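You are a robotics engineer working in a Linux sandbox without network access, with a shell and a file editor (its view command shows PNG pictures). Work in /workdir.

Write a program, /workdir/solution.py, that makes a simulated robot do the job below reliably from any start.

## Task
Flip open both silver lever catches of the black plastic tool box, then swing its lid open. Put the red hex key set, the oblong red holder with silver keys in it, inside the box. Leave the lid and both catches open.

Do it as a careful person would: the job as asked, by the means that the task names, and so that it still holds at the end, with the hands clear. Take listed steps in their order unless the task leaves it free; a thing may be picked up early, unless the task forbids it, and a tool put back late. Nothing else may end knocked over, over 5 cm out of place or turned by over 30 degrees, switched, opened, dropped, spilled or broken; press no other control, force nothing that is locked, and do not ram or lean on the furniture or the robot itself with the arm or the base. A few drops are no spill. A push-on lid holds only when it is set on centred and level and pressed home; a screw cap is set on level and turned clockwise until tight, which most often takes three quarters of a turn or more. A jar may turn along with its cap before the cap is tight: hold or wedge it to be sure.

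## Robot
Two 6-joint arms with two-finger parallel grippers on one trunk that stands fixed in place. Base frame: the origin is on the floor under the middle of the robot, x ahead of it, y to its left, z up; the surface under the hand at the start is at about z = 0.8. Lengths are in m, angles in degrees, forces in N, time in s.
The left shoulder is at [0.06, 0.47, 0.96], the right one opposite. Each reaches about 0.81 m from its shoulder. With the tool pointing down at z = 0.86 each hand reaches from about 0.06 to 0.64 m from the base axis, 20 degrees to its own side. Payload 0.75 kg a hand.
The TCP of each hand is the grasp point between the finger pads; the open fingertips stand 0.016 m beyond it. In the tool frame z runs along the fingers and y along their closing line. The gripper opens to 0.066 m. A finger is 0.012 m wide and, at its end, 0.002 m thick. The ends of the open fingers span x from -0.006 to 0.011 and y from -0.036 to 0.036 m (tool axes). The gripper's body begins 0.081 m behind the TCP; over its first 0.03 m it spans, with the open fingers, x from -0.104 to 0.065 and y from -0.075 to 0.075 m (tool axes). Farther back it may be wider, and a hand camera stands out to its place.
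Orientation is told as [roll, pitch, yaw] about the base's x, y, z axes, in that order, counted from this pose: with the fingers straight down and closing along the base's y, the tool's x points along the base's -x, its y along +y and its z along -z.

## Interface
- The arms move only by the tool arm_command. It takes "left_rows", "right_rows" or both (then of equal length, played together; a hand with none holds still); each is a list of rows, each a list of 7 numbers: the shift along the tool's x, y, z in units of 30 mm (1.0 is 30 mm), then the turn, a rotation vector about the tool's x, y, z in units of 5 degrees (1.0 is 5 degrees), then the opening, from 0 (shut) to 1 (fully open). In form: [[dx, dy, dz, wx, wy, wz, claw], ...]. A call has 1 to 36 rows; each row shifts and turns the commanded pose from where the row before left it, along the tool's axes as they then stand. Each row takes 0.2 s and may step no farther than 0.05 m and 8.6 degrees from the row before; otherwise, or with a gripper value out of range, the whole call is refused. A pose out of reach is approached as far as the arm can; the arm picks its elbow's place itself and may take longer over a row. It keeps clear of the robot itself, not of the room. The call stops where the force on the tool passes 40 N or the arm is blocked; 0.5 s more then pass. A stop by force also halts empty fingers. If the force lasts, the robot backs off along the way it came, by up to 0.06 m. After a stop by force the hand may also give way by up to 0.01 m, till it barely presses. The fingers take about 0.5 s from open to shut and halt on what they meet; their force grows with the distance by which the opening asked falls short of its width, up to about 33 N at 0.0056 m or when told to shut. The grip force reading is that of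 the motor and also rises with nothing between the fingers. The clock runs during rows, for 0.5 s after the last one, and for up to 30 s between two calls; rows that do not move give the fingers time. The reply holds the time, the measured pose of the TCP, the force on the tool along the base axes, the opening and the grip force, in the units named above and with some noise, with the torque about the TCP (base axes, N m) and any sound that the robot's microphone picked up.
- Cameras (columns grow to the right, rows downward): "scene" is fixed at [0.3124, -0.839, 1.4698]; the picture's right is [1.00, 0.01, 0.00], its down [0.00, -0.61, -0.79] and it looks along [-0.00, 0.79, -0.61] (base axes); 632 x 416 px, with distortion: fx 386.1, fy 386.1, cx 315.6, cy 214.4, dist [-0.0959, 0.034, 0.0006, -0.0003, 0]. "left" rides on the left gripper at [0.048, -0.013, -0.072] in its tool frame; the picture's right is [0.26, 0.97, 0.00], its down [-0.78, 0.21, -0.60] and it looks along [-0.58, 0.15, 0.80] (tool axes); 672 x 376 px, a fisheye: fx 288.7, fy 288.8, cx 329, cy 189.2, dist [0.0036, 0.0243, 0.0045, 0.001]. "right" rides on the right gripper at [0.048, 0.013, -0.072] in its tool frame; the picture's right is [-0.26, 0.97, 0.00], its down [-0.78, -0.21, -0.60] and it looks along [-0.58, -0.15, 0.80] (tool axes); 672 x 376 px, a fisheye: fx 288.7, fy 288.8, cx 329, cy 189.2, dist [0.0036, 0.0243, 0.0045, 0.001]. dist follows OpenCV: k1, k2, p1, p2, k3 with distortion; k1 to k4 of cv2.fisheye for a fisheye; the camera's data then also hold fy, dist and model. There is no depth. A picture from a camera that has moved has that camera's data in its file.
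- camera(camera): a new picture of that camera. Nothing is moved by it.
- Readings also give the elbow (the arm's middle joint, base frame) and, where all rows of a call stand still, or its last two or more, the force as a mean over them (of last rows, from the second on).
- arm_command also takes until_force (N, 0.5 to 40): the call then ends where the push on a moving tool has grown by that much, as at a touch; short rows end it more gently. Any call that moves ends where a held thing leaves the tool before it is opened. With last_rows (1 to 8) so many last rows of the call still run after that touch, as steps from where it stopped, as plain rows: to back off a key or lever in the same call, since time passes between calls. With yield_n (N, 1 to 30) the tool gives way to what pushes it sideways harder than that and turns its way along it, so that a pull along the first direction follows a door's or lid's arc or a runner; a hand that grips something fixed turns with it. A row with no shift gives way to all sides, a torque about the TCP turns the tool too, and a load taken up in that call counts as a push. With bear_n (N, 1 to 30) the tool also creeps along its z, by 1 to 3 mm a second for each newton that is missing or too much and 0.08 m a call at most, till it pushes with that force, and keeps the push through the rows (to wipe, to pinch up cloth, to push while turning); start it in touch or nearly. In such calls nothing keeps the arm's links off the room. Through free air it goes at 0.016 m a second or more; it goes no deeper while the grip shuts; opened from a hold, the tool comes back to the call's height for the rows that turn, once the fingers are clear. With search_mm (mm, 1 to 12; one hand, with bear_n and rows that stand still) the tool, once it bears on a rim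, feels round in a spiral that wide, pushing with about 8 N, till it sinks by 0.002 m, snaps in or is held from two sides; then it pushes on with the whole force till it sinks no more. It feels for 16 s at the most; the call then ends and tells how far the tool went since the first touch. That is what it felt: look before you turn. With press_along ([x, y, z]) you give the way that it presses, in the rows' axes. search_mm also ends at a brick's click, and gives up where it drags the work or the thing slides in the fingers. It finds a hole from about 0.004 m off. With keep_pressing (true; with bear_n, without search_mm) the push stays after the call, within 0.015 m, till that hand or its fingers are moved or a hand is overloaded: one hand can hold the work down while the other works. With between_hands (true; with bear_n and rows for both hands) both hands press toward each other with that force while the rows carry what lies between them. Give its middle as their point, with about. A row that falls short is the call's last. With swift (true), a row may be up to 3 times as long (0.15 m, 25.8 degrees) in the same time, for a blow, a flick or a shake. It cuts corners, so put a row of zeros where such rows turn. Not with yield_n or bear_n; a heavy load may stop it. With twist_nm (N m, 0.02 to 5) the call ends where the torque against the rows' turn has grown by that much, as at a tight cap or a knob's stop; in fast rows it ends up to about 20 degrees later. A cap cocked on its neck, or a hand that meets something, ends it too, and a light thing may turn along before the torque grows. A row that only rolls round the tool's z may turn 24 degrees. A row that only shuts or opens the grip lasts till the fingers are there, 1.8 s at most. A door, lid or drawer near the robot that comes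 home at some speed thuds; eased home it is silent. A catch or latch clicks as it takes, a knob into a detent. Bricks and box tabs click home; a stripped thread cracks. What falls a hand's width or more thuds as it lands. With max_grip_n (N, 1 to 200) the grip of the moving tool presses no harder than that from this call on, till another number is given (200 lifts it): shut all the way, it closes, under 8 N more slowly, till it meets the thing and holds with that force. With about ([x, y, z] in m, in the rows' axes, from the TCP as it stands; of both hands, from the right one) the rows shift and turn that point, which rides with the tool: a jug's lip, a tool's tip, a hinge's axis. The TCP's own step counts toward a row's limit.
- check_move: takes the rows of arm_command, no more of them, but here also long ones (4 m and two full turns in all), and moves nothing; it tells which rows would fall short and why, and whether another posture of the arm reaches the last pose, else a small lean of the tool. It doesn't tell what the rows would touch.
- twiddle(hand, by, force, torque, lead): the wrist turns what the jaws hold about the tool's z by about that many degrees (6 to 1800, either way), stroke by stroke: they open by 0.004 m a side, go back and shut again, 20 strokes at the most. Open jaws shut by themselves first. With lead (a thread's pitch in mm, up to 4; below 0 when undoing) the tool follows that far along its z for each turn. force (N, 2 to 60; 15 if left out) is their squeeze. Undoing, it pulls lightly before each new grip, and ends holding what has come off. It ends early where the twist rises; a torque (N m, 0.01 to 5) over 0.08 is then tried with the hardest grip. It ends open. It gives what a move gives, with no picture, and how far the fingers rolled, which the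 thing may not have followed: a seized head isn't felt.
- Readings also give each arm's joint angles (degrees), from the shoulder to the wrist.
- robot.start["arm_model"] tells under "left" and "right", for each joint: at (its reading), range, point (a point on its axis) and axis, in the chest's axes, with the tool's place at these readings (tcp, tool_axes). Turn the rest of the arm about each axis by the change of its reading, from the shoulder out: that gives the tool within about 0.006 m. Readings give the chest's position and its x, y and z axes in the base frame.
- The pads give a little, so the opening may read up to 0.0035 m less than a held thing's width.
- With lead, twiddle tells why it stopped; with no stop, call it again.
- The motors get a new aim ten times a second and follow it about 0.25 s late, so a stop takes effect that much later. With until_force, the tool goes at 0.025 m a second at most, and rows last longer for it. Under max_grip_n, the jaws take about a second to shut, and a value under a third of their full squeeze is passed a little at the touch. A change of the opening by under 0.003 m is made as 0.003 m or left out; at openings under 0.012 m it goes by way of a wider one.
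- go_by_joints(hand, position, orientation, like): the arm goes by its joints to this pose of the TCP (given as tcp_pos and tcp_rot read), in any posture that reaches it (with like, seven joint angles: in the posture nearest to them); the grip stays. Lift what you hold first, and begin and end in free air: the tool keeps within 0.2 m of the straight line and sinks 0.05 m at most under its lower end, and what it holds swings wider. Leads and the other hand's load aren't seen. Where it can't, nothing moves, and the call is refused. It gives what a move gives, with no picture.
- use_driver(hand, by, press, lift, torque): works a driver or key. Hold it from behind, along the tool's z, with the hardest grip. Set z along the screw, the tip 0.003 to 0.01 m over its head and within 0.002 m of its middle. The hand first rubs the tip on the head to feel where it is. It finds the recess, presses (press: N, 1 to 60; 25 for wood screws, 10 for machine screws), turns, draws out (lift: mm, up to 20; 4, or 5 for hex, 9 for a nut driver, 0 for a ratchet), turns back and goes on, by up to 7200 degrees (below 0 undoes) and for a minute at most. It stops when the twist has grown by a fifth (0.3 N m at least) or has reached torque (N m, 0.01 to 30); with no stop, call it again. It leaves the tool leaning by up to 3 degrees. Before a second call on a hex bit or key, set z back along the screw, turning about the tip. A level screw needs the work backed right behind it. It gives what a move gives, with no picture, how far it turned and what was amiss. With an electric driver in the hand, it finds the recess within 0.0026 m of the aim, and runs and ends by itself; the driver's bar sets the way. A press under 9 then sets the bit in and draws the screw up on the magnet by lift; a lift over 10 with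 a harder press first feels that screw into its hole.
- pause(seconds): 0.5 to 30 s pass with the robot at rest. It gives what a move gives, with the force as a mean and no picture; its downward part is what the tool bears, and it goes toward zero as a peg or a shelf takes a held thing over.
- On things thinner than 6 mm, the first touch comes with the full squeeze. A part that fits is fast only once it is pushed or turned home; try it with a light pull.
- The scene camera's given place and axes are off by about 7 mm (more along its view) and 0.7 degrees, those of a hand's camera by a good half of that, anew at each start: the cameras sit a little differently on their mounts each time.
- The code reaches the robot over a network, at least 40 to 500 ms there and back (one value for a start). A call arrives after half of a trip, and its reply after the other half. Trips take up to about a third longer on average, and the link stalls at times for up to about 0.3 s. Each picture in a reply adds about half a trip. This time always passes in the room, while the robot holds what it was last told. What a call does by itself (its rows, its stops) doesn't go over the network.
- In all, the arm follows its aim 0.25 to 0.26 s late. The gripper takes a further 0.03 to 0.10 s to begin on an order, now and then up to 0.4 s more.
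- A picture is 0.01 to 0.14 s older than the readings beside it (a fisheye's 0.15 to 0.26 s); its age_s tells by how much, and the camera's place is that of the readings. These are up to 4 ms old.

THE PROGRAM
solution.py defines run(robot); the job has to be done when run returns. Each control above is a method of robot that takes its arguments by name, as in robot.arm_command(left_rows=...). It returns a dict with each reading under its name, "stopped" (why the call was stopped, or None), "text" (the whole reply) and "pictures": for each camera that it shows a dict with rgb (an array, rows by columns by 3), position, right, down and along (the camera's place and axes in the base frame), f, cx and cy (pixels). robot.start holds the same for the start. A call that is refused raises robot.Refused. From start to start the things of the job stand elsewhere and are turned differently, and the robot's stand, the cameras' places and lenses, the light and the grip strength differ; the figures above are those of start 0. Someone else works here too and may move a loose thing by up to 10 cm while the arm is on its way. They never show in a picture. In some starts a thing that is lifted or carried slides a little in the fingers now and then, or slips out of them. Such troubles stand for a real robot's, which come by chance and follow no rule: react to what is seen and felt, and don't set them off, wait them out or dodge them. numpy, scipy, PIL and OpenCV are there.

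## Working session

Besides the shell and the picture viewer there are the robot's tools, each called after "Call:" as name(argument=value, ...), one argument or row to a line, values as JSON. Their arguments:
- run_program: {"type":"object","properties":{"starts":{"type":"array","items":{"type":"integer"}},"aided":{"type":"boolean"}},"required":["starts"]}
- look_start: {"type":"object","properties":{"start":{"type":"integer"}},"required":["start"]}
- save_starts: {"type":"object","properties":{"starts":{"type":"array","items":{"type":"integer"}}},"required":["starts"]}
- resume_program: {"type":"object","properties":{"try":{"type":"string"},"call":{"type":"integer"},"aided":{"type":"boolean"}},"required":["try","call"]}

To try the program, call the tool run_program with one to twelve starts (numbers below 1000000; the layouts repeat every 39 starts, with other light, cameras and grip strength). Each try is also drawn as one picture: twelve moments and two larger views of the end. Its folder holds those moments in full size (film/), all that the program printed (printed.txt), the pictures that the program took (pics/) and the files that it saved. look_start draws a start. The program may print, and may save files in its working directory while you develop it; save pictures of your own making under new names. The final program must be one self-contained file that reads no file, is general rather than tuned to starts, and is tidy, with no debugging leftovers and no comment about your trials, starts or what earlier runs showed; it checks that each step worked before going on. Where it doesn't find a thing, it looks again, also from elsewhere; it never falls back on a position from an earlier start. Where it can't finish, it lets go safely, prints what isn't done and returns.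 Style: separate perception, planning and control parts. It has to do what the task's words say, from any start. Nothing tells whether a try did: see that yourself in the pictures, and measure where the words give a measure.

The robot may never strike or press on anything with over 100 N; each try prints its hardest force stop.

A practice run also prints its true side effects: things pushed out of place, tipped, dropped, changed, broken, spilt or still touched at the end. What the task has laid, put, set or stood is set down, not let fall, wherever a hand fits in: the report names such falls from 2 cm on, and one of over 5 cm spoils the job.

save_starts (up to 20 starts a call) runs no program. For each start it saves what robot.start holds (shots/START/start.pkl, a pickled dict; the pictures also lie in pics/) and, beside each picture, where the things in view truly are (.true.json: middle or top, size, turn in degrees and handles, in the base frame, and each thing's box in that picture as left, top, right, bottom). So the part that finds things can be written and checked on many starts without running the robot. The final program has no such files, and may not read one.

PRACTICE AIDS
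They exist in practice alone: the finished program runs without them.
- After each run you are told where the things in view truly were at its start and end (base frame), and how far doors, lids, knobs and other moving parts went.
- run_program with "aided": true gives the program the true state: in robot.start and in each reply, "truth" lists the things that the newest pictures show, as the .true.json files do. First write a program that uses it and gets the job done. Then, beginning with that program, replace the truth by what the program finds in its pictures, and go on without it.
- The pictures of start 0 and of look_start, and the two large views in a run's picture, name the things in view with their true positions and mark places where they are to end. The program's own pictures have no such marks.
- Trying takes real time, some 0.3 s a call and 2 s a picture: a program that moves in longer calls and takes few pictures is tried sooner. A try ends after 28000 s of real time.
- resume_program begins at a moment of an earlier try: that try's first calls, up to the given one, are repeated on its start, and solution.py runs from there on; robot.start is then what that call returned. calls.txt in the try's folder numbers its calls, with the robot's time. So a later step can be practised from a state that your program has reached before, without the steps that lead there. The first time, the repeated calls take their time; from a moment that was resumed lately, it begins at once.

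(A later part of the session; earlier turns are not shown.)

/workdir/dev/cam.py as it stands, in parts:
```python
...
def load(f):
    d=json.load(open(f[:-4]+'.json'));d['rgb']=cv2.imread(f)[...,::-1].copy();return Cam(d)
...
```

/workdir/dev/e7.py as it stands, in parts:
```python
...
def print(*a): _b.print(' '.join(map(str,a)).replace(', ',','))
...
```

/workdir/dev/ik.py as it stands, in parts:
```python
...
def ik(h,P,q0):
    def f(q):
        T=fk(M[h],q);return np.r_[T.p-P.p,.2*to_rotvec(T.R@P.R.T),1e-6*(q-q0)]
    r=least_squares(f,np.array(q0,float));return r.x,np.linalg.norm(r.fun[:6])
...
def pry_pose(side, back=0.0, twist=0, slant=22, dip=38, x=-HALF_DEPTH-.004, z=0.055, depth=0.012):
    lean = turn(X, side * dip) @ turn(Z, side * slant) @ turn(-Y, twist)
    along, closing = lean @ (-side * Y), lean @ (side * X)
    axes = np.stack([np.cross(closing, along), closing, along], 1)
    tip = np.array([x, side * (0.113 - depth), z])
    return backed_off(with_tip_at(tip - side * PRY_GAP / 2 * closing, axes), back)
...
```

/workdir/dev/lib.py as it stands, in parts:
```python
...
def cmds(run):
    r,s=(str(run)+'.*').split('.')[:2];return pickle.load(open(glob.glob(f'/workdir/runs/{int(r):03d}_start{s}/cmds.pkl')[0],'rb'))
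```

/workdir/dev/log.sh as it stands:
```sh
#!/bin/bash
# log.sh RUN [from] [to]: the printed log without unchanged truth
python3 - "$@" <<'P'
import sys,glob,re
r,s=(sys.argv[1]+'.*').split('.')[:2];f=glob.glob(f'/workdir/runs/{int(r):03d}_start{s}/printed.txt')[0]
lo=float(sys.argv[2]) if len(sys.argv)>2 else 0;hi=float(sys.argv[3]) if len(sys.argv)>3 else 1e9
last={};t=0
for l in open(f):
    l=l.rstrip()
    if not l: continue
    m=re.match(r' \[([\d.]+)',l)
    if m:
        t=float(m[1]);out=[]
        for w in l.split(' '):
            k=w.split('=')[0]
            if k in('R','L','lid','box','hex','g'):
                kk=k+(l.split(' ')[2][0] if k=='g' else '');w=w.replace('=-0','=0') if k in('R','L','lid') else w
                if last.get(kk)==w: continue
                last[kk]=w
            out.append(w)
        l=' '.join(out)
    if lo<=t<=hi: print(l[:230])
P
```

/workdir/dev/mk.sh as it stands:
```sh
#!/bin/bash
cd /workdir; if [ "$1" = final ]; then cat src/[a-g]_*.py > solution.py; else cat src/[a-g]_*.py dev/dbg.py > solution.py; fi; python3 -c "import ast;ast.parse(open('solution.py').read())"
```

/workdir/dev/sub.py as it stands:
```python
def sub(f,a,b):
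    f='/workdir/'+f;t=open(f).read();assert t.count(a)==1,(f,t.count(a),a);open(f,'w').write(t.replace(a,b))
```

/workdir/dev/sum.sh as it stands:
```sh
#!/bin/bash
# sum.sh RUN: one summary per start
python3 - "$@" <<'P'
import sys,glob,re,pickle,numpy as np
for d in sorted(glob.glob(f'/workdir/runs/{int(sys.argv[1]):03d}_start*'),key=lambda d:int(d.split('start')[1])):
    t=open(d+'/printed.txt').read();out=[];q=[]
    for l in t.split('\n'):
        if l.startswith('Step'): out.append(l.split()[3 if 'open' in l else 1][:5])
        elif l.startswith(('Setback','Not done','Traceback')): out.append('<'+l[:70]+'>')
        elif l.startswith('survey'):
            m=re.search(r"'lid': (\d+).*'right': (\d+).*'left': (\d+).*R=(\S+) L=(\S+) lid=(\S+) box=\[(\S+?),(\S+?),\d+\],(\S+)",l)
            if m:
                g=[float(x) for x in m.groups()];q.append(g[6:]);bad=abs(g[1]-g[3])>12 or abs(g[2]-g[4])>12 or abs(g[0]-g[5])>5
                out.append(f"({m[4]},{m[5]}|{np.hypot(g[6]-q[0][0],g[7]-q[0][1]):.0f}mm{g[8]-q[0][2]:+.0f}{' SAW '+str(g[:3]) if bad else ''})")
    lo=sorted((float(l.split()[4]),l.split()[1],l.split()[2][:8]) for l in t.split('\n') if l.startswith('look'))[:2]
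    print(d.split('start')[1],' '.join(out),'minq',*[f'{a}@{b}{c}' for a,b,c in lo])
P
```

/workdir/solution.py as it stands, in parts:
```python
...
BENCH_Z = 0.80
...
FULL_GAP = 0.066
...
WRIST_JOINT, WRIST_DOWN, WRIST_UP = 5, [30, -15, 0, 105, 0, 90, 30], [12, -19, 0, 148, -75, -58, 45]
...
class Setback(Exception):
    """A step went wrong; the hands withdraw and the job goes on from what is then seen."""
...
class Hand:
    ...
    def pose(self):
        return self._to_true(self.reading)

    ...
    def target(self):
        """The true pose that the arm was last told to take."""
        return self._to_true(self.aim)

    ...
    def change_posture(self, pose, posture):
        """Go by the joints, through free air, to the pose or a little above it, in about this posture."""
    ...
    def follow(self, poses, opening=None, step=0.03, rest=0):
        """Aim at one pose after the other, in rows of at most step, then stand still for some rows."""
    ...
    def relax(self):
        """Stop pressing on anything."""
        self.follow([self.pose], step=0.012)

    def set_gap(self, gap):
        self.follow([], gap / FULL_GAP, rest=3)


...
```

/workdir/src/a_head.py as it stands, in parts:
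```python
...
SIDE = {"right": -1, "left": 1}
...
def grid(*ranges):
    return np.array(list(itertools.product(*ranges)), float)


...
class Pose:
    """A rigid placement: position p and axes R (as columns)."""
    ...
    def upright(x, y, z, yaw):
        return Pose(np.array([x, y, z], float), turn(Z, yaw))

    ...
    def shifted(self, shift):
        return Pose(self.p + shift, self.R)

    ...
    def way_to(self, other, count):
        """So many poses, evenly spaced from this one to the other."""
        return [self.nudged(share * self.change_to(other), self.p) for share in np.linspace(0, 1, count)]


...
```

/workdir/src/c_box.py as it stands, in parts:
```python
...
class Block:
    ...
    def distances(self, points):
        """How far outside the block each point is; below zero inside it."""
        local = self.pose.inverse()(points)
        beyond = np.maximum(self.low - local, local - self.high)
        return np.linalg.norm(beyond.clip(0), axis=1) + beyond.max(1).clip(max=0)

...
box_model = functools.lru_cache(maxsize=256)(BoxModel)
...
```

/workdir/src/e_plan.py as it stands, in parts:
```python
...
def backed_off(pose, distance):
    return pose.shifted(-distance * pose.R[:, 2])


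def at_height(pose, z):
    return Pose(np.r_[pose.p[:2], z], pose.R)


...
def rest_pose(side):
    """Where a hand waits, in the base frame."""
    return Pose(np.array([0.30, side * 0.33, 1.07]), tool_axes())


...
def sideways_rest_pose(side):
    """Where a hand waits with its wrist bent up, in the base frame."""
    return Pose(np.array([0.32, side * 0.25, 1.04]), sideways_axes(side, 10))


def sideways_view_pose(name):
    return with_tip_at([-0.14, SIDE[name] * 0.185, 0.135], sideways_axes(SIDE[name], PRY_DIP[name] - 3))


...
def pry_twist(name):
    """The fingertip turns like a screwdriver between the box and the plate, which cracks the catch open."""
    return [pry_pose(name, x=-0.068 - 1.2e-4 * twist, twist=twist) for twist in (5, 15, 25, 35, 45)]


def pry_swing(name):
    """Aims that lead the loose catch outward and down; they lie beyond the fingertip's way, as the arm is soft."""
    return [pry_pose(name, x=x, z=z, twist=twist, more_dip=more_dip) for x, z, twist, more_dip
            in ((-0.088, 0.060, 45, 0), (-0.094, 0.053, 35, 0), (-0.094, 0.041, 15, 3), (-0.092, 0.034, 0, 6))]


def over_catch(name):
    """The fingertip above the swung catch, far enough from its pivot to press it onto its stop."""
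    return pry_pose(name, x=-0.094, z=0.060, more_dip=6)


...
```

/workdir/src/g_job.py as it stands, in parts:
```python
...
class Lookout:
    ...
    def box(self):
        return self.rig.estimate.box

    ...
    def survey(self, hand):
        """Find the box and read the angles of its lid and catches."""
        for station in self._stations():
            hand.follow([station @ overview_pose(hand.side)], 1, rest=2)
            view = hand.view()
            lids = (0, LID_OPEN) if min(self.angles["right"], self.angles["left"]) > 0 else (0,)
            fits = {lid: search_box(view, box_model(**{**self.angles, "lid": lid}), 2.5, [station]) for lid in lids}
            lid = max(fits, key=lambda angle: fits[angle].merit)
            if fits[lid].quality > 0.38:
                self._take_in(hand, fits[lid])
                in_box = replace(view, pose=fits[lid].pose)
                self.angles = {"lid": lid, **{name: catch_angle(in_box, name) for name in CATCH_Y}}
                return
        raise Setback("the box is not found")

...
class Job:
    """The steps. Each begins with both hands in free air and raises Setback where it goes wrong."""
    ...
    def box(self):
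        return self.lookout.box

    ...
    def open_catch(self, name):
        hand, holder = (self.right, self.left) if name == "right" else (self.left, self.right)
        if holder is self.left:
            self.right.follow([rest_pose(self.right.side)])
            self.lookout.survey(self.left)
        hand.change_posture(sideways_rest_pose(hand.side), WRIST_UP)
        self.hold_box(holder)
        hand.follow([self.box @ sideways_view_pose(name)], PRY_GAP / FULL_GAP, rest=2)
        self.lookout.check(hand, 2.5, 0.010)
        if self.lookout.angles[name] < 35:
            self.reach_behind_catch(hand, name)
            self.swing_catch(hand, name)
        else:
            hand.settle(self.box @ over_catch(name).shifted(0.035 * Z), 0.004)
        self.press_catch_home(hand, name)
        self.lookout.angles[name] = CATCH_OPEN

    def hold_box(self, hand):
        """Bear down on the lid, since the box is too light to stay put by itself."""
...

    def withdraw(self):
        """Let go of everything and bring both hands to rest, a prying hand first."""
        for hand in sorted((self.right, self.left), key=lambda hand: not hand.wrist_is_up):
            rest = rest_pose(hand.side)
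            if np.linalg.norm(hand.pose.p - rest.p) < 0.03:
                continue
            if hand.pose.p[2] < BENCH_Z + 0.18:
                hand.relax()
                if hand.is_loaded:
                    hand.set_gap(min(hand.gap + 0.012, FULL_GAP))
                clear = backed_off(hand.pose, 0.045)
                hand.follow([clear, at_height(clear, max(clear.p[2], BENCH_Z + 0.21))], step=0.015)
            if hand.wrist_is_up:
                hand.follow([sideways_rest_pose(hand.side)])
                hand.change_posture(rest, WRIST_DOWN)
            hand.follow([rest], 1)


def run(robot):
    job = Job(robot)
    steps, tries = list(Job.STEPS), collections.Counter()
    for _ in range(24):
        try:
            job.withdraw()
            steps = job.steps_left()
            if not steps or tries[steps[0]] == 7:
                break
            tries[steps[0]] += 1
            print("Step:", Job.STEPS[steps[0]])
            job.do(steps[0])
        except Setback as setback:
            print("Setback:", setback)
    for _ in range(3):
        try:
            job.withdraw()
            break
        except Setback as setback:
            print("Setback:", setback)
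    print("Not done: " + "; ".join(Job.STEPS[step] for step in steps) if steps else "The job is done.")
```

```bash
cd /workdir && dev/mk.sh
```

```text
(no output)
```

Call:
run_program(
  starts=[63,30,20,27,33,59,68,76],
  aided=true,
)

```text
start 63: the program ran to its end; ended at 297 s after 175 calls; force stops 0; side effects: none; picture: runs/025_start63/film.png
truly, at the start (base frame, m): left tool box catch middle [0.428, 0.045, 0.865], turned to 0.0 degrees (shut 0.0, open 80.0); right tool box catch middle [0.428, -0.145, 0.865], turned to 0.0 degrees (shut 0.0, open 80.0); tool box lid middle [0.498, -0.05, 0.9], turned to -0.0 degrees (shut 0.0, open 105.0); hex key set middle [0.546, -0.458, 0.814], turned 135.0 degrees; tool box middle [0.5, -0.05, 0.837], turned -90.0 degrees; spoke middle [0.598, 0.044, 0.802], turned 176.0 degrees
truly, at the end (base frame, m): left tool box catch middle [0.417, 0.046, 0.84], turned to 80.0 degrees (shut 0.0, open 80.0); right tool box catch middle [0.414, -0.144, 0.84], turned to 80.0 degrees (shut 0.0, open 80.0); tool box lid middle [0.618, -0.052, 0.926], turned to 105.0 degrees (shut 0.0, open 105.0); hex key set middle [0.511, -0.126, 0.818], turned -92.0 degrees; tool box top [0.508, -0.051, 0.804], turned -91.0 degrees; tool box middle [0.507, -0.051, 0.837], turned -91.0 degrees
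truly, parts that move: left tool box catch turns from 0 (shut) to 80 (open) degrees: 0 at the start, 0 to 80 on the way, 80 at the end; right tool box catch turns from 0 (shut) to 80 (open) degrees: 0 at the start, 0 to 80 on the way, 80 at the end; tool box lid turns from 0 (shut) to 105 (open) degrees: -0 at the start, -0 to 105 on the way, 105 at the end; kitchen scale tare button slides from 0 (shut) to 2 (open) mm: -0 at the start, -0 to -0 on the way, -0 at the end

start 30: the program ran to its end; ended at 230 s after 133 calls; force stops 0; side effects: none; picture: runs/025_start30/film.png
truly, at the start (base frame, m): left tool box catch middle [0.328, -0.005, 0.865], turned to 0.0 degrees (shut 0.0, open 80.0); right tool box catch middle [0.328, -0.195, 0.865], turned to 0.0 degrees (shut 0.0, open 80.0); tool box lid middle [0.398, -0.1, 0.9], turned to -0.0 degrees (shut 0.0, open 105.0); hex key set middle [0.323, -0.342, 0.814], turned 164.0 degrees; tool box middle [0.4, -0.1, 0.837], turned -90.0 degrees; shop rag middle [0.575, 0.402, 0.801], its own corners [[0.471, 0.444, 0.801], [0.472, 0.444, 0.803], [0.671, 0.453, 0.802], [0.67, 0.455, 0.801]], 52% lying open; rim tape middle [0.73, 0.46, 0.816], turned -90.0 degrees; bottle cap middle [0.76, 0.33, 0.888], turned -90.0 degrees
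truly, at the end (base frame, m): left tool box catch middle [0.313, 0.005, 0.84], turned to 80.0 degrees (shut 0.0, open 80.0); right tool box catch middle [0.311, -0.185, 0.84], turned to 80.0 degrees (shut 0.0, open 80.0); tool box lid middle [0.514, -0.092, 0.926], turned to 105.0 degrees (shut 0.0, open 105.0); hex key set middle [0.399, -0.168, 0.818], turned -92.0 degrees; tool box top [0.404, -0.091, 0.804], turned -91.0 degrees; tool box middle [0.403, -0.091, 0.837], turned -91.0 degrees; shop rag middle [0.575, 0.402, 0.801], its own corners [[0.471, 0.444, 0.801], [0.472, 0.444, 0.803], [0.671, 0.453, 0.802], [0.67, 0.455, 0.801]], 52% lying open
truly, parts that move: left tool box catch turns from 0 (shut) to 80 (open) degrees: 0 at the start, 0 to 80 on the way, 80 at the end; right tool box catch turns from 0 (shut) to 80 (open) degrees: 0 at the start, 0 to 80 on the way, 80 at the end; tool box lid turns from 0 (shut) to 105 (open) degrees: -0 at the start, -0 to 105 on the way, 105 at the end; kitchen scale tare button slides from 0 (shut) to 2 (open) mm: -0 at the start, -0 to -0 on the way, -0 at the end

start 20: the program ran to its end; ended at 221 s after 138 calls; force stops 0; side effects: none; picture: runs/025_start20/film.png
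truly, at the start (base frame, m): left tool box catch middle [0.328, -0.005, 0.865], turned to 0.0 degrees (shut 0.0, open 80.0); right tool box catch middle [0.328, -0.195, 0.865], turned to 0.0 degrees (shut 0.0, open 80.0); tool box lid middle [0.398, -0.1, 0.9], turned to -0.0 degrees (shut 0.0, open 105.0); hex key set middle [0.284, -0.393, 0.814], turned 143.0 degrees; shop rag middle [0.575, 0.402, 0.801], its own corners [[0.471, 0.444, 0.801], [0.472, 0.444, 0.803], [0.671, 0.453, 0.802], [0.67, 0.455, 0.801]], 52% lying open; tool box middle [0.4, -0.1, 0.837], turned -90.0 degrees; spoke key middle [0.583, -0.582, 0.804], turned 30.0 degrees; rim tape middle [0.73, 0.46, 0.816], turned -90.0 degrees; bottle cap middle [0.76, 0.33, 0.888], turned -90.0 degrees
truly, at the end (base frame, m): left tool box catch middle [0.317, 0.003, 0.84], turned to 80.0 degrees (shut 0.0, open 80.0); right tool box catch middle [0.316, -0.187, 0.84], turned to 80.0 degrees (shut 0.0, open 80.0); tool box lid middle [0.518, -0.093, 0.926], turned to 105.0 degrees (shut 0.0, open 105.0); hex key set middle [0.407, -0.171, 0.818], turned -91.0 degrees; tool box top [0.408, -0.093, 0.804], turned -90.0 degrees; tool box middle [0.408, -0.093, 0.837], turned -90.0 degrees; shop rag middle [0.575, 0.402, 0.801], its own corners [[0.471, 0.444, 0.801], [0.472, 0.444, 0.803], [0.671, 0.453, 0.802], [0.67, 0.455, 0.801]], 52% lying open
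truly, parts that move: left tool box catch turns from 0 (shut) to 80 (open) degrees: 0 at the start, 0 to 80 on the way, 80 at the end; right tool box catch turns from 0 (shut) to 80 (open) degrees: 0 at the start, 0 to 80 on the way, 80 at the end; tool box lid turns from 0 (shut) to 105 (open) degrees: -0 at the start, -0 to 105 on the way, 105 at the end; kitchen scale tare button slides from 0 (shut) to 2 (open) mm: -0 at the start, -0 to -0 on the way, -0 at the end

start 27: the program ran to its end; ended at 239 s after 138 calls; force stops 0; side effects: none; picture: runs/025_start27/film.png
truly, at the start (base frame, m): left tool box catch middle [0.328, 0.045, 0.865], turned to 0.0 degrees (shut 0.0, open 80.0); right tool box catch middle [0.328, -0.145, 0.865], turned to 0.0 degrees (shut 0.0, open 80.0); tool box lid middle [0.398, -0.05, 0.9], turned to -0.0 degrees (shut 0.0, open 105.0); hex key set middle [0.285, -0.316, 0.814], turned -32.0 degrees; tool box middle [0.4, -0.05, 0.837], turned -90.0 degrees; spoke nipple middle [0.518, -0.414, 0.803], turned 151.0 degrees; spoke middle [0.526, 0.035, 0.802], turned 177.0 degrees; spoke middle [0.539, 0.018, 0.802], turned 4.0 degrees; spoke middle [0.554, 0.047, 0.802], turned 5.0 degrees; spoke middle [0.567, 0.029, 0.802], turned 4.0 degrees; spoke middle [0.581, 0.036, 0.802], turned 177.0 degrees; spoke middle [0.595, 0.028, 0.802], turned 177.0 degrees; spoke middle [0.61, 0.022, 0.802], turned 178.0 degrees
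truly, at the end (base frame, m): left tool box catch middle [0.316, 0.045, 0.84], turned to 80.0 degrees (shut 0.0, open 80.0); right tool box catch middle [0.315, -0.145, 0.84], turned to 80.0 degrees (shut 0.0, open 80.0); tool box lid middle [0.517, -0.052, 0.926], turned to 105.0 degrees (shut 0.0, open 105.0); hex key set middle [0.405, -0.127, 0.818], turned 88.0 degrees; tool box top [0.407, -0.051, 0.804], turned -91.0 degrees; tool box middle [0.407, -0.051, 0.837], turned -91.0 degrees; shop rag middle [0.575, 0.452, 0.801], its own corners [[0.471, 0.494, 0.801], [0.472, 0.494, 0.803], [0.671, 0.503, 0.802], [0.67, 0.505, 0.801]], 52% lying open; spoke key middle [0.583, -0.532, 0.804], turned 30.0 degrees; spoke middle [0.498, 0.044, 0.802], turned 176.0 degrees; spoke middle [0.512, 0.034, 0.802], turned 4.0 degrees; kitchen scale tare button middle [0.395, -0.724, 0.879], slid to -0.0 (shut 0.0, open 0.002)
truly, parts that move: left tool box catch turns from 0 (shut) to 80 (open) degrees: 0 at the start, 0 to 80 on the way, 80 at the end; right tool box catch turns from 0 (shut) to 80 (open) degrees: 0 at the start, 0 to 80 on the way, 80 at the end; tool box lid turns from 0 (shut) to 105 (open) degrees: -0 at the start, -0 to 105 on the way, 105 at the end; kitchen scale tare button slides from 0 (shut) to 2 (open) mm: -0 at the start, -0 to -0 on the way, -0 at the end

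start 33: the program ran to its end; ended at 229 s after 136 calls; force stops 0; side effects: none; picture: runs/025_start33/film.png
truly, at the start (base frame, m): left tool box catch middle [0.428, 0.045, 0.865], turned to 0.0 degrees (shut 0.0, open 80.0); right tool box catch middle [0.428, -0.145, 0.865], turned to 0.0 degrees (shut 0.0, open 80.0); tool box lid middle [0.498, -0.05, 0.9], turned to -0.0 degrees (shut 0.0, open 105.0); hex key set middle [0.531, -0.399, 0.814], turned 167.0 degrees; tool box middle [0.5, -0.05, 0.837], turned -90.0 degrees; spoke middle [0.598, 0.044, 0.802], turned 176.0 degrees; spoke middle [0.612, 0.034, 0.802], turned 4.0 degrees
truly, at the end (base frame, m): left tool box catch middle [0.412, 0.043, 0.84], turned to 80.0 degrees (shut 0.0, open 80.0); right tool box catch middle [0.412, -0.147, 0.84], turned to 80.0 degrees (shut 0.0, open 80.0); tool box lid middle [0.614, -0.051, 0.926], turned to 105.0 degrees (shut 0.0, open 105.0); hex key set middle [0.503, -0.126, 0.818], turned -92.0 degrees; tool box top [0.504, -0.051, 0.804], turned -90.0 degrees; tool box middle [0.503, -0.051, 0.837], turned -90.0 degrees
truly, parts that move: left tool box catch turns from 0 (shut) to 80 (open) degrees: 0 at the start, 0 to 80 on the way, 80 at the end; right tool box catch turns from 0 (shut) to 80 (open) degrees: 0 at the start, 0 to 80 on the way, 80 at the end; tool box lid turns from 0 (shut) to 105 (open) degrees: -0 at the start, -0 to 105 on the way, 105 at the end; kitchen scale tare button slides from 0 (shut) to 2 (open) mm: -0 at the start, -0 to -0 on the way, -0 at the end

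start 59: the program ran to its end; ended at 233 s after 144 calls; force stops 0; side effects: none; picture: runs/025_start59/film.png
truly, at the start (base frame, m): left tool box catch middle [0.328, -0.005, 0.865], turned to 0.0 degrees (shut 0.0, open 80.0); right tool box catch middle [0.328, -0.195, 0.865], turned to 0.0 degrees (shut 0.0, open 80.0); tool box lid middle [0.398, -0.1, 0.9], turned to -0.0 degrees (shut 0.0, open 105.0); hex key set middle [0.284, -0.393, 0.814], turned 143.0 degrees; tool box middle [0.4, -0.1, 0.837], turned -90.0 degrees; shop rag middle [0.575, 0.402, 0.801], its own corners [[0.471, 0.444, 0.801], [0.472, 0.444, 0.803], [0.671, 0.453, 0.802], [0.67, 0.455, 0.801]], 52% lying open; rim tape middle [0.73, 0.46, 0.816], turned -90.0 degrees; bottle cap middle [0.76, 0.33, 0.888], turned -90.0 degrees
truly, at the end (base frame, m): left tool box catch middle [0.319, 0.0, 0.84], turned to 80.0 degrees (shut 0.0, open 80.0); right tool box catch middle [0.317, -0.19, 0.84], turned to 80.0 degrees (shut 0.0, open 80.0); tool box lid middle [0.52, -0.097, 0.926], turned to 105.0 degrees (shut 0.0, open 105.0); hex key set middle [0.408, -0.174, 0.818], turned -92.0 degrees; tool box top [0.41, -0.096, 0.804], turned -90.0 degrees; tool box middle [0.409, -0.096, 0.837], turned -90.0 degrees; shop rag middle [0.575, 0.402, 0.801], its own corners [[0.471, 0.444, 0.801], [0.472, 0.444, 0.803], [0.671, 0.453, 0.802], [0.67, 0.455, 0.801]], 52% lying open
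truly, parts that move: left tool box catch turns from 0 (shut) to 80 (open) degrees: 0 at the start, 0 to 80 on the way, 80 at the end; right tool box catch turns from 0 (shut) to 80 (open) degrees: 0 at the start, 0 to 80 on the way, 80 at the end; tool box lid turns from 0 (shut) to 105 (open) degrees: -0 at the start, -0 to 105 on the way, 105 at the end; kitchen scale tare button slides from 0 (shut) to 2 (open) mm: -0 at the start, -0 to -0 on the way, -0 at the end

start 68: the program ran to its end; ended at 250 s after 154 calls; force stops 0; side effects: none; picture: runs/025_start68/film.png
truly, at the start (base frame, m): left tool box catch middle [0.328, -0.005, 0.865], turned to 0.0 degrees (shut 0.0, open 80.0); right tool box catch middle [0.328, -0.195, 0.865], turned to 0.0 degrees (shut 0.0, open 80.0); tool box lid middle [0.398, -0.1, 0.9], turned to -0.0 degrees (shut 0.0, open 105.0); hex key set middle [0.433, -0.483, 0.814], turned 13.0 degrees; tool box middle [0.4, -0.1, 0.837], turned -90.0 degrees; spoke middle [0.554, -0.003, 0.802], turned 5.0 degrees; spoke middle [0.567, -0.021, 0.802], turned 4.0 degrees; spoke middle [0.581, -0.014, 0.802], turned 177.0 degrees; spoke middle [0.595, -0.022, 0.802], turned 177.0 degrees; spoke nipple middle [0.535, -0.409, 0.803], turned -64.0 degrees; spoke middle [0.61, -0.028, 0.802], turned 178.0 degrees; spoke nipple middle [0.518, -0.464, 0.803], turned 151.0 degrees
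truly, at the end (base frame, m): left tool box catch middle [0.316, -0.004, 0.84], turned to 80.0 degrees (shut 0.0, open 80.0); right tool box catch middle [0.315, -0.194, 0.84], turned to 80.0 degrees (shut 0.0, open 80.0); tool box lid middle [0.518, -0.101, 0.926], turned to 105.0 degrees (shut 0.0, open 105.0); hex key set middle [0.407, -0.179, 0.818], turned 89.0 degrees; tool box top [0.408, -0.1, 0.804], turned -90.0 degrees; tool box middle [0.407, -0.1, 0.837], turned -90.0 degrees; shop rag middle [0.575, 0.402, 0.801], its own corners [[0.471, 0.444, 0.801], [0.472, 0.444, 0.803], [0.671, 0.453, 0.802], [0.67, 0.455, 0.801]], 52% lying open
truly, parts that move: left tool box catch turns from 0 (shut) to 80 (open) degrees: 0 at the start, 0 to 80 on the way, 80 at the end; right tool box catch turns from 0 (shut) to 80 (open) degrees: 0 at the start, 0 to 80 on the way, 80 at the end; tool box lid turns from 0 (shut) to 105 (open) degrees: -0 at the start, -0 to 105 on the way, 105 at the end; kitchen scale tare button slides from 0 (shut) to 2 (open) mm: -0 at the start, -0 to -0 on the way, -0 at the end

start 76: the program ran to its end; ended at 275 s after 153 calls; force stops 0; side effects: none; picture: runs/025_start76/film.png
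truly, at the start (base frame, m): left tool box catch middle [0.428, 0.045, 0.865], turned to 0.0 degrees (shut 0.0, open 80.0); right tool box catch middle [0.428, -0.145, 0.865], turned to 0.0 degrees (shut 0.0, open 80.0); tool box lid middle [0.498, -0.05, 0.9], turned to -0.0 degrees (shut 0.0, open 105.0); hex key set middle [0.456, -0.399, 0.814], turned 76.0 degrees; tool box middle [0.5, -0.05, 0.837], turned -90.0 degrees; spoke middle [0.598, 0.044, 0.802], turned 176.0 degrees
truly, at the end (base frame, m): left tool box catch middle [0.411, 0.045, 0.84], turned to 80.0 degrees (shut 0.0, open 80.0); right tool box catch middle [0.411, -0.145, 0.84], turned to 80.0 degrees (shut 0.0, open 80.0); tool box lid middle [0.613, -0.05, 0.926], turned to 105.0 degrees (shut 0.0, open 105.0); hex key set middle [0.501, -0.127, 0.818], turned 88.0 degrees; tool box top [0.502, -0.05, 0.804], turned -90.0 degrees; tool box middle [0.502, -0.05, 0.837], turned -90.0 degrees
truly, parts that move: left tool box catch turns from 0 (shut) to 80 (open) degrees: 0 at the start, 0 to 80 on the way, 80 at the end; right tool box catch turns from 0 (shut) to 80 (open) degrees: 0 at the start, 0 to 80 on the way, 80 at the end; tool box lid turns from 0 (shut) to 105 (open) degrees: -0 at the start, -0 to 105 on the way, 105 at the end; kitchen scale tare button slides from 0 (shut) to 2 (open) mm: -0 at the start, -0 to -0 on the way, -0 at the end
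```

```bash
cd /workdir && dev/sum.sh 25
```

```text
20 (0,0|0mm+0) right (0,0|0mm+0) (80,0|4mm+0) left <Setback: a pose is out of reach> <Setback: a pose is out of reach> (80,80|6mm-1) lid (80,80|11mm+0) put (80,80|11mm+0) minq 0.53@9reach_be 0.54@21lay_keys
27 (0,0|0mm+0) right (0,0|0mm+0) (80,0|4mm+0) left (80,80|4mm-1) lid (80,80|7mm-1) put (80,80|7mm-1) minq 0.5@10reach_be 0.51@20lay_keys
30 (0,0|0mm+0) right (0,0|0mm+0) (80,0|6mm+0) left <Setback: a pose is out of reach> (80,80|8mm-1) lid (80,80|9mm-1) put (80,80|9mm-1) minq 0.52@9reach_be 0.53@6reach_be
33 (0,0|0mm+0) right (0,0|0mm+0) (80,0|3mm+0) left (80,80|2mm+0) lid (80,80|4mm+0) put (80,80|3mm+0) minq 0.52@6reach_be 0.55@20lay_keys
59 (0,0|0mm+0) right (0,0|0mm+0) (80,0|2mm+0) left <Setback: a pose is out of reach> (80,80|6mm+0) lid (80,80|10mm+0) put (80,80|10mm+0) minq 0.47@4open_cat 0.51@10reach_be
63 (0,0|0mm+0) right (0,0|0mm+0) (80,0|3mm+0) left (80,15|4mm+0) left (80,80|4mm-1) lid (80,80|8mm-1) put (80,80|7mm-1) minq 0.52@13reach_be 0.53@11_survey
68 (0,0|0mm+0) right (0,0|0mm+0) (80,0|3mm+0) left (80,80|5mm+0) lid (80,80|7mm+0) put <Setback: stopped in row 7 (right hand): the held thing left the tool; > (80,80|7mm+0) put (80,80|7mm+0) minq 0.49@6reach_be 0.52@4open_cat
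76 (0,0|0mm+0) right (0,0|0mm+0) (80,0|1mm+0) left (80,80|1mm+0) lid (80,80|2mm+0) put <Setback: the hex key set is not seen where it was> (80,80|2mm+0) put (80,80|2mm+0) minq 0.5@6reach_be 0.54@9reach_be
```

```bash
cd /workdir/dev && grep -h -B3 -A2 '!!' ../runs/025_start{20,30,59}/printed.txt | sed 's/ lid=.*hex=[^ ]*//' | cut -c1-260; ./log.sh 25.63 88 120 | cut -c1-150
```

```text
 [106.4 l1] p=[-91,96,47] lag=[-3,5,-18] F=[-2,6,20] g=38.7 R=80 L=80
 [108.2 l6] p=[-92,106,67] lag=[4,-5,24] F=[-1,0,-10] g=38.0 R=80 L=80
 [109.3 l3] p=[-93,107,64] lag=[1,0,3] F=[-2,4,4] g=38.0 R=80 L=80
 [111.7 l11] p=[-108,144,151] lag=[1,-3,54] F=[5,0,-8] g=38.0 R=80 L=80 !!left hand out of reach,approached as far as the arm can: row 9 (row 9: the arm can't take that pose from this posture; short by 0
Setback: a pose is out of reach
 [112.5 l1] p=[-107,144,152] lag=[0,0,0] F=[4,0,-8] g=38.0 R=80 L=80
 [113.4 l6] p=[-113,152,167] lag=[-11,24,38] F=[7,-11,-5] g=38.0 R=80 L=80 !!left hand out of reach,approached as far as the arm can: row 2 (row 2: the arm can't take that pose from this posture; short by 0
Setback: a pose is out of reach
 [114.2 l1] p=[-113,152,167] lag=[0,0,0] F=[7,-11,-5] g=38.0 R=80 L=80
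--
 [110.2 l1] p=[-91,97,46] lag=[-3,4,-17] F=[-3,8,21] g=38.5 R=80 L=80
 [112.1 l6] p=[-92,106,69] lag=[5,-5,23] F=[0,-1,-10] g=38.0 R=80 L=80
 [113.1 l2] p=[-92,108,67] lag=[0,-1,2] F=[0,-2,5] g=38.0 R=80 L=80
 [115.8 l11] p=[-108,146,153] lag=[2,-3,53] F=[4,1,-8] g=38.0 R=80 L=80 !!left hand out of reach,approached as far as the arm can: row 9 (row 9: the arm can't take that pose from this posture; short by 0
Setback: a pose is out of reach
 [116.7 l1] p=[-108,146,153] lag=[0,0,0] F=[4,1,-6] g=38.0 R=80 L=80
--
 [110.2 l1] p=[-90,98,46] lag=[-4,3,-24] F=[-3,10,23] g=38.8 R=80 L=80
 [111.9 l6] p=[-92,108,69] lag=[4,-6,23] F=[-2,0,-9] g=38.0 R=80 L=80
 [113.1 l3] p=[-92,109,68] lag=[0,-1,1] F=[1,-1,5] g=38.0 R=80 L=80
 [116.1 l12] p=[-107,148,160] lag=[1,-3,46] F=[5,1,-7] g=38.0 R=80 L=80 !!left hand out of reach,approached as far as the arm can: row 11 (row 11: the arm can't take that pose from this posture; short by
Setback: a pose is out of reach
 [116.9 l1] p=[-107,148,160] lag=[0,0,0] F=[5,1,-6] g=38.0 R=80 L=80
 [88.5 r2] p=[-27,2,116] lag=[-3,-7,-31] F=[7,9,30]
 [90.5 l7] p=[-125,194,137] lag=[3,-4,5] F=[-8,9,2] g=38.0
look 8 open_catch l 0.62 207 box [507,-50] -0.6 moved [-14,-3,-3] [-0.5,0.4,-0.6] local [-2,-1,-1] [0,0,0]
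 [92.9 l7] p=[-91,149,81] lag=[3,-2,6] F=[-10,8,4]
look 9 reach_behind_catch l 0.58 171 box [507,-49] -0.5 moved [0,-1,-1] [-0.1,0.0,-0.2] local [-1,-1,-2] [0,0,0]
 [94.8 l5] p=[-73,124,68] lag=[3,-3,5] F=[-9,9,5]
look 10 reach_behind_catch l 0.55 144 box [507,-49] -0.5 moved [0,-1,0] [-0.3,0.5,0.2] local [-1,-1,-1] [0,0,0]
 [96.0 l2] p=[-70,121,66] lag=[5,-1,6] F=[-11,7,3]
 [97.0 l2] p=[-68,122,66] lag=[5,-1,6] F=[-12,8,4] g=37.7
 [98.2 l3] p=[-67,113,60] lag=[4,-2,6] F=[-11,11,5] g=37.8 box=[505,-48,837],-90
 [99.7 l4] p=[-66,101,55] lag=[3,-3,6] F=[-9,10,5] g=38.0
 [102.3 l10] p=[-72,102,52] lag=[-1,-3,8] F=[2,0,3] g=37.6 L=26 box=[506,-48,837],-90
 [105.7 l14] p=[-93,106,27] lag=[3,-4,7] F=[-8,9,4] g=38.0 L=42
 [107.3 l5] p=[-97,107,47] lag=[3,-5,25] F=[11,-9,-14] g=37.9 L=39
 [108.5 l3] p=[-98,107,49] lag=[7,-10,35] F=[-3,8,-11] g=37.7
 [109.5 l2] p=[-93,106,54] lag=[6,-14,38] F=[-3,10,-14] g=38.0 L=27
 [112.1 l10] p=[-90,94,32] lag=[2,-4,5] F=[-4,3,7] L=15
 [114.0 l5] p=[-89,105,71] lag=[1,-3,20] F=[12,-9,-8]
 [115.0 l2] p=[-89,105,68] lag=[0,0,3] F=[1,-4,6]
 [117.8 l11] p=[-105,148,176] lag=[0,-3,23] F=[0,0,-9]
 [119.6 l6] p=[-166,284,229] lag=[-3,2,9] F=[13,-4,-2]
```

```bash
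cd /workdir/dev && cat > st.py <<'P'
import glob,re,sys,pickle,numpy as np
for d in sorted(glob.glob(f'/workdir/runs/{sys.argv[1]}_start*')):
    C,_=pickle.load(open(d+'/cmds.pkl','rb'));L=[l for l in open(d+'/printed.txt') if l.startswith(' [')]
    out=[];last=None
    for c,l,n in zip(C,L,C[1:]):
        k=[b for b in c['by'] if b in('swing_catch','press_catch_home')]
        if not k: continue
        h=c['hand'];a=re.search(' '+h[0].upper()+r'=(-?\d+)',l);a=a[1] if a else '?';p=eval(re.search(r'p=(\S+)',l)[1]);F=eval(re.search(r'F=(\S+)',l)[1])
        if k[0]=='swing_catch': out.append((f" |{h[0]} " if last!='swing_catch' else '')+f"{a}({p[0]},{abs(p[1])},{p[2]};{F[2]})")
        elif 'press_catch_home' not in n['by']: out.append('>'+a)
        last=k[0]
    print(d.split('/')[-1][1:].replace('_start','.'),' '.join(out))
P
python3 st.py '02[345]'
```

```text
23.11  |r 24(-68,106,51;4) 80(-85,101,46;10) >80  |l 25(-73,102,52;5) 67(-79,107,46;11) >80
23.12  |r 24(-69,106,51;4) 80(-84,99,45;9) >80  |l 26(-74,101,52;4) 69(-77,105,45;11) >80
23.16  |r 23(-67,105,51;5) 80(-85,100,45;12) >80  |l 25(-72,103,53;5) 65(-78,106,47;11) >80
23.24  |r 24(-68,105,50;3) 80(-84,101,45;10) >80  |l 26(-72,101,53;2) 80(-83,103,46;10) >80
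23.25  |r 26(-69,103,51;7) 80(-85,98,46;11) >80  |l 26(-72,101,53;5) 80(-83,101,45;12) >80
23.30  |r 24(-68,103,51;6) 80(-85,99,45;9) >80  |l 25(-72,102,53;4) 80(-82,101,45;9) >80
24.50  |r 23(-67,105,51;4) 80(-85,101,46;10) >80  |l 25(-71,102,52;3) 75(-78,107,45;9) >80
24.53  |r 25(-69,104,51;5) 80(-84,99,46;10) >80  |l 25(-71,102,53;4) 80(-83,100,46;11) >80
24.54  |r 25(-68,104,52;5) 80(-82,102,45;10) >80  |l 25(-71,102,51;6) 80(-84,101,46;10) >80
24.56  |r 23(-69,105,52;4) 80(-85,101,45;10) >80  |l 25(-72,101,52;3) 76(-77,107,45;9) >80
24.63  |r 23(-68,105,51;4) 80(-85,102,45;9) >80  |l 25(-72,102,53;4) 78(-78,107,45;8) >80
24.65  |r 23(-66,105,51;4) 80(-85,99,45;13) >80  |l 26(-71,101,53;4) 80(-83,102,46;9) >80
24.74  |r 23(-68,105,51;1) 80(-85,100,45;12) >80  |l 26(-72,101,52;6) 78(-78,106,45;9) >80
25.20  |r 25(-70,104,52;5) 80(-85,98,46;10) >80  |l 27(-73,101,51;4) 80(-83,99,46;10) >80
25.27  |r 24(-69,105,52;2) 80(-86,99,45;12) >80  |l 25(-71,101,52;6) 80(-82,101,45;9) >80
25.30  |r 25(-72,104,52;6) 80(-84,98,45;8) >80  |l 25(-72,101,53;5) 80(-82,100,45;9) >80
25.33  |r 22(-68,105,51;3) 80(-85,100,45;10) >80  |l 25(-73,100,53;4) 74(-78,107,45;9) >80
25.59  |r 26(-71,103,51;2) 80(-85,98,45;10) >80  |l 25(-73,102,53;5) 80(-82,101,45;10) >80
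25.63  |r 25(-71,103,51;2) 80(-85,101,45;12) >80  |l 26(-72,102,52;3) 42(-93,106,27;4) >15  |l 23(-70,103,54;5) 80(-82,102,46;11) >80
25.68  |r 26(-72,104,51;5) 80(-85,98,45;9) >80  |l 26(-72,102,52;4) 80(-82,101,45;12) >80
25.76  |r 25(-70,105,51;1) 80(-85,101,46;10) >80  |l 26(-72,101,52;4) 77(-78,107,45;10) >80
```

```bash
cd /workdir/dev && python3 - <<'P'
from ik import *
import lib
body=grid(np.linspace(-0.104,0.065,18),np.linspace(-0.075,0.075,16),(-0.081,-0.096,-0.111));shell=box_model().blocks[0]
for name in SIDE:
  for d in(.012,.018):
    print(name,d,[round(1000*shell.distances(lib.pry_pose(name,d,x,z,t,m)(body)).min()) for x,z,t,m in((-.0675,.055,0,0),(-.070,.052,45,0),(-.076,.055,45,0),(-.082,.05,35,0),(-.083,.045,15,3),(-.083,.045,0,6))])
# wrist pitch along ways out
for h,s in SIDE.items():
  for x,y in((.4,-.05),(.4,-.1),(.5,-.05),(.45,-.1),(.4,-.15)):
    B=Pose.upright(x,y,.8,0);q=np.array([-s*35,15,130,s*50,-30,0.]);a=B@over_catch(h).shifted(.012*Z);out=[]
    for way in([a,backed_off(a,.045),at_height(backed_off(a,.045),1.01),sideways_rest_pose(s)],[a,backed_off(a,.12),sideways_rest_pose(s)],[B@lib.pry_pose(h),B@sideways_view_pose(h),sideways_rest_pose(s)]):
        Q=[];qq=q
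        for u,v in zip(way,way[1:]):
            for P in u.way_to(v,8): qq,e=ik(h,P,qq);Q.append(qq)
        Q=np.array(Q);out.append(f"pitch {Q[:,4].min():.0f}..{Q[:,4].max():.0f} step {abs(np.diff(Q[:,3])).max():.0f} elbow {Q[:,2].max():.0f}")
    print(h,x,y,out)
P
```

```text
right 0.012 [17, 17, 21, 20, 17, 17]
right 0.018 [11, 10, 14, 13, 11, 11]
left 0.012 [19, 19, 22, 22, 19, 18]
left 0.018 [13, 12, 16, 15, 13, 12]
right 0.4 -0.05 ['pitch -58..-11 step 22 elbow 151', 'pitch -58..-13 step 19 elbow 157', 'pitch -58..-30 step 11 elbow 161']
right 0.4 -0.1 ['pitch -58..-20 step 14 elbow 158', 'pitch -58..-22 step 13 elbow 161', 'pitch -58..-39 step 10 elbow 163']
right 0.5 -0.05 ['pitch -58..-23 step 12 elbow 149', 'pitch -58..-23 step 6 elbow 149', 'pitch -58..-33 step 5 elbow 149']
right 0.45 -0.1 ['pitch -58..-26 step 10 elbow 150', 'pitch -58..-27 step 8 elbow 153', 'pitch -58..-39 step 6 elbow 155']
right 0.4 -0.15 ['pitch -58..-31 step 9 elbow 162', 'pitch -58..-31 step 11 elbow 163', 'pitch -62..-45 step 8 elbow 163']
left 0.4 -0.05 ['pitch -58..-4 step 50 elbow 149', 'pitch -58..-17 step 17 elbow 153', 'pitch -58..-33 step 10 elbow 153']
left 0.4 -0.1 ['pitch -58..2 step 37 elbow 149', 'pitch -58..-16 step 18 elbow 150', 'pitch -58..-31 step 11 elbow 151']
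left 0.5 -0.05 ['pitch -58..-17 step 14 elbow 149', 'pitch -58..-24 step 4 elbow 149', 'pitch -58..-34 step 3 elbow 149']
left 0.45 -0.1 ['pitch -58..-6 step 34 elbow 149', 'pitch -58..-17 step 10 elbow 149', 'pitch -58..-30 step 7 elbow 149']
left 0.4 -0.15 ['pitch -17..58 step 43 elbow 149', 'pitch -58..-15 step 20 elbow 149', 'pitch -58..-27 step 12 elbow 150']
```

```bash
cd /workdir/dev && cat mx.sh && python3 - <<'P'
from sub import sub
sub('src/e_plan.py','''    return [pry_pose(name, x=x, z=z, twist=twist, more_dip=more_dip) for x, z, twist, more_dip
            in ((-0.088, 0.060, 45, 0), (-0.094, 0.053, 35, 0), (-0.094, 0.041, 15, 3), (-0.092, 0.034, 0, 6))]
''','''    return [pry_pose(name, 0.017, x, z, twist, more_dip) for x, z, twist, more_dip
            in ((-0.088, 0.062, 45, 0), (-0.094, 0.055, 35, 0), (-0.094, 0.043, 15, 3), (-0.092, 0.036, 0, 6))]
''')
sub('src/e_plan.py','pry_pose(name, x=-0.094, z=0.060, more_dip=6)','pry_pose(name, 0.015, x=-0.094, z=0.062, more_dip=6)')
t=open('/workdir/src/g_job.py').read()
a=t.index('    def withdraw(self)');b=t.index('def run(robot)')
sub('src/g_job.py',t[a:b],'''    def withdraw(self):
        """Let go of everything and bring both hands to rest, a prying hand first."""
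        for hand in sorted((self.right, self.left), key=lambda hand: not hand.wrist_is_up):
            rest = rest_pose(hand.side)
            if np.linalg.norm(hand.pose.p - rest.p) < 0.03:
                continue
            if hand.pose.p[2] < BENCH_Z + 0.18:
                self.draw_clear(hand)
            if hand.wrist_is_up:
                hand.follow([sideways_rest_pose(hand.side)])
                hand.change_posture(rest, WRIST_DOWN)
            hand.follow([rest], 1)

    def draw_clear(self, hand):
        """Back the hand out of the work; a prying hand leaves the way it came, which keeps its wrist bent."""
        hand.relax()
        if hand.is_loaded:
            hand.set_gap(min(hand.gap + 0.012, FULL_GAP))
        back = backed_off(hand.pose, 0.045)
        if hand.wrist_is_up:
            clear = self.box @ sideways_view_pose(hand.name)
        else:
            clear = at_height(back, max(back.p[2], BENCH_Z + 0.21))
        hand.follow([back, clear], step=0.015)


''')
sub('src/g_job.py','if min(self.angles["right"], self.angles["left"]) > 0 else','if any(self.angles.values()) else')
sub('src/g_job.py','''        self.hold_box(holder)
''','''        if self.lookout.angles["lid"] == 0:
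            self.hold_box(holder)
''')
P
cat > x_partial.py <<'P'

_sw=Job.swing_catch;_seen=set()
def _swing(self,hand,name):
    if name in _seen: return _sw(self,hand,name)
    _seen.add(name)
    trail = (hand.target.p - hand.pose.p) * [0, 1, 1]
    hand.follow([(self.box @ pose).shifted(trail) for pose in pry_twist(name)], rest=1)
    n=1+(name=='left')^(int(self.box.p[0]>.46)*0)
    hand.follow([self.box @ pose for pose in pry_swing(name)[:1 if name=='right' else 2]], step=0.004, rest=1)
    raise Setback('experiment')
Job.swing_catch=_swing
P
./mk.sh; cat x_partial.py >> ../solution.py
```

```text
#!/bin/bash
cd /workdir; cat src/[a-g]_*.py dev/dbg.py dev/$1.py > solution.py; python3 -c "import ast;ast.parse(open('solution.py').read())"
```

Call:
run_program(
  starts=[63,20,7],
  aided=true,
)

```text
start 63: the program ran to its end; ended at 315 s after 181 calls; force stops 0; side effects: none; picture: runs/026_start63/film.png
truly, at the start (base frame, m): left tool box catch middle [0.428, 0.045, 0.865], turned to 0.0 degrees (shut 0.0, open 80.0); right tool box catch middle [0.428, -0.145, 0.865], turned to 0.0 degrees (shut 0.0, open 80.0); tool box lid middle [0.498, -0.05, 0.9], turned to -0.0 degrees (shut 0.0, open 105.0); hex key set middle [0.546, -0.458, 0.814], turned 135.0 degrees; tool box middle [0.5, -0.05, 0.837], turned -90.0 degrees; spoke middle [0.598, 0.044, 0.802], turned 176.0 degrees
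truly, at the end (base frame, m): left tool box catch middle [0.412, 0.042, 0.84], turned to 80.0 degrees (shut 0.0, open 80.0); right tool box catch middle [0.412, -0.148, 0.84], turned to 80.0 degrees (shut 0.0, open 80.0); tool box lid middle [0.614, -0.053, 0.926], turned to 105.0 degrees (shut 0.0, open 105.0); hex key set middle [0.506, -0.131, 0.818], turned -92.0 degrees; tool box top [0.504, -0.053, 0.804], turned -90.0 degrees; tool box middle [0.503, -0.053, 0.837], turned -90.0 degrees
truly, parts that move: left tool box catch turns from 0 (shut) to 80 (open) degrees: 0 at the start, 0 to 80 on the way, 80 at the end; right tool box catch turns from 0 (shut) to 80 (open) degrees: 0 at the start, 0 to 80 on the way, 80 at the end; tool box lid turns from 0 (shut) to 105 (open) degrees: -0 at the start, -0 to 105 on the way, 105 at the end; kitchen scale tare button slides from 0 (shut) to 2 (open) mm: -0 at the start, -0 to -0 on the way, -0 at the end

start 20: the program ran to its end; ended at 302 s after 179 calls; force stops 0; side effects: none; picture: runs/026_start20/film.png
truly, at the start (base frame, m): left tool box catch middle [0.328, -0.005, 0.865], turned to 0.0 degrees (shut 0.0, open 80.0); right tool box catch middle [0.328, -0.195, 0.865], turned to 0.0 degrees (shut 0.0, open 80.0); tool box lid middle [0.398, -0.1, 0.9], turned to -0.0 degrees (shut 0.0, open 105.0); hex key set middle [0.284, -0.393, 0.814], turned 143.0 degrees; shop rag middle [0.575, 0.402, 0.801], its own corners [[0.471, 0.444, 0.801], [0.472, 0.444, 0.803], [0.671, 0.453, 0.802], [0.67, 0.455, 0.801]], 52% lying open; tool box middle [0.4, -0.1, 0.837], turned -90.0 degrees; spoke key middle [0.583, -0.582, 0.804], turned 30.0 degrees; rim tape middle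 [0.73, 0.46, 0.816], turned -90.0 degrees; bottle cap middle [0.76, 0.33, 0.888], turned -90.0 degrees
truly, at the end (base frame, m): left tool box catch middle [0.323, 0.006, 0.84], turned to 80.0 degrees (shut 0.0, open 80.0); right tool box catch middle [0.323, -0.184, 0.84], turned to 80.0 degrees (shut 0.0, open 80.0); tool box lid middle [0.525, -0.089, 0.926], turned to 105.0 degrees (shut 0.0, open 105.0); hex key set middle [0.414, -0.163, 0.818], turned -91.0 degrees; tool box top [0.415, -0.089, 0.804], turned -90.0 degrees; tool box middle [0.414, -0.089, 0.837], turned -90.0 degrees; shop rag middle [0.575, 0.402, 0.801], its own corners [[0.471, 0.444, 0.801], [0.472, 0.444, 0.803], [0.671, 0.453, 0.802], [0.67, 0.455, 0.801]], 52% lying open
truly, parts that move: left tool box catch turns from 0 (shut) to 80 (open) degrees: 0 at the start, 0 to 80 on the way, 80 at the end; right tool box catch turns from 0 (shut) to 80 (open) degrees: 0 at the start, 0 to 80 on the way, 80 at the end; tool box lid turns from 0 (shut) to 105 (open) degrees: -0 at the start, -0 to 105 on the way, 105 at the end; kitchen scale tare button slides from 0 (shut) to 2 (open) mm: -0 at the start, -0 to -0 on the way, -0 at the end

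start 7: the program ran to its end; ended at 347 s after 182 calls; force stops 0; side effects: none; picture: runs/026_start7/film.png
truly, at the start (base frame, m): left tool box catch middle [0.378, 0.045, 0.865], turned to 0.0 degrees (shut 0.0, open 80.0); right tool box catch middle [0.378, -0.145, 0.865], turned to 0.0 degrees (shut 0.0, open 80.0); tool box lid middle [0.448, -0.05, 0.9], turned to -0.0 degrees (shut 0.0, open 105.0); hex key set middle [0.479, -0.425, 0.814], turned -142.0 degrees; tool box middle [0.45, -0.05, 0.837], turned -90.0 degrees; spoke middle [0.548, 0.044, 0.802], turned 176.0 degrees; spoke middle [0.562, 0.034, 0.802], turned 4.0 degrees; spoke middle [0.576, 0.035, 0.802], turned 177.0 degrees; spoke middle [0.589, 0.018, 0.802], turned 4.0 degrees; spoke middle [0.604, 0.047, 0.802], turned 5.0 degrees
truly, at the end (base frame, m): left tool box catch middle [0.369, 0.048, 0.84], turned to 80.0 degrees (shut 0.0, open 80.0); right tool box catch middle [0.367, -0.142, 0.84], turned to 80.0 degrees (shut 0.0, open 80.0); tool box lid middle [0.57, -0.049, 0.926], turned to 105.0 degrees (shut 0.0, open 105.0); hex key set middle [0.456, -0.124, 0.818], turned -92.0 degrees; tool box top [0.46, -0.048, 0.804], turned -91.0 degrees; tool box middle [0.459, -0.048, 0.837], turned -91.0 degrees
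truly, parts that move: left tool box catch turns from 0 (shut) to 80 (open) degrees: 0 at the start, 0 to 80 on the way, 80 at the end; right tool box catch turns from 0 (shut) to 80 (open) degrees: 0 at the start, 0 to 80 on the way, 80 at the end; tool box lid turns from 0 (shut) to 105 (open) degrees: -0 at the start, -0 to 105 on the way, 105 at the end; kitchen scale tare button slides from 0 (shut) to 2 (open) mm: -0 at the start, -0 to -0 on the way, -0 at the end
```

```bash
cd /workdir && dev/sum.sh 26; python3 dev/st.py 026
```

```text
7 (0,0|0mm+0) right (0,0|0mm+0) <Setback: experiment> (38,0|3mm+0) right (38,0|3mm+0) (80,0|4mm+0) left <Setback: experiment> (80,42|5mm-1) left (80,80|6mm-1) lid (80,80|10mm-1) put (80,80|9mm-1) minq 0.47@6reach_be 0.53@14_survey
20 (0,0|0mm+0) right (0,0|0mm+0) <Setback: experiment> (39,0|3mm+0) right (39,0|3mm+0) (80,0|4mm+0) left <Setback: experiment> (80,42|7mm+0) left (80,80|10mm+0) lid (80,80|18mm+0) put (80,80|18mm+0) minq 0.51@6reach_be 0.52@25lay_keys
63 (0,0|0mm+0) right (0,0|0mm+0) <Setback: experiment> (43,0|3mm+0) right (43,0|3mm+0) (80,0|3mm+0) left <Setback: experiment> (80,43|2mm+0) left (80,80|4mm+0) lid (80,80|4mm+0) put (80,80|4mm+0) minq 0.5@9open_cat 0.51@6reach_be
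26.20 >80 >80
26.63 >80 >80
26.7 >80 >80
```

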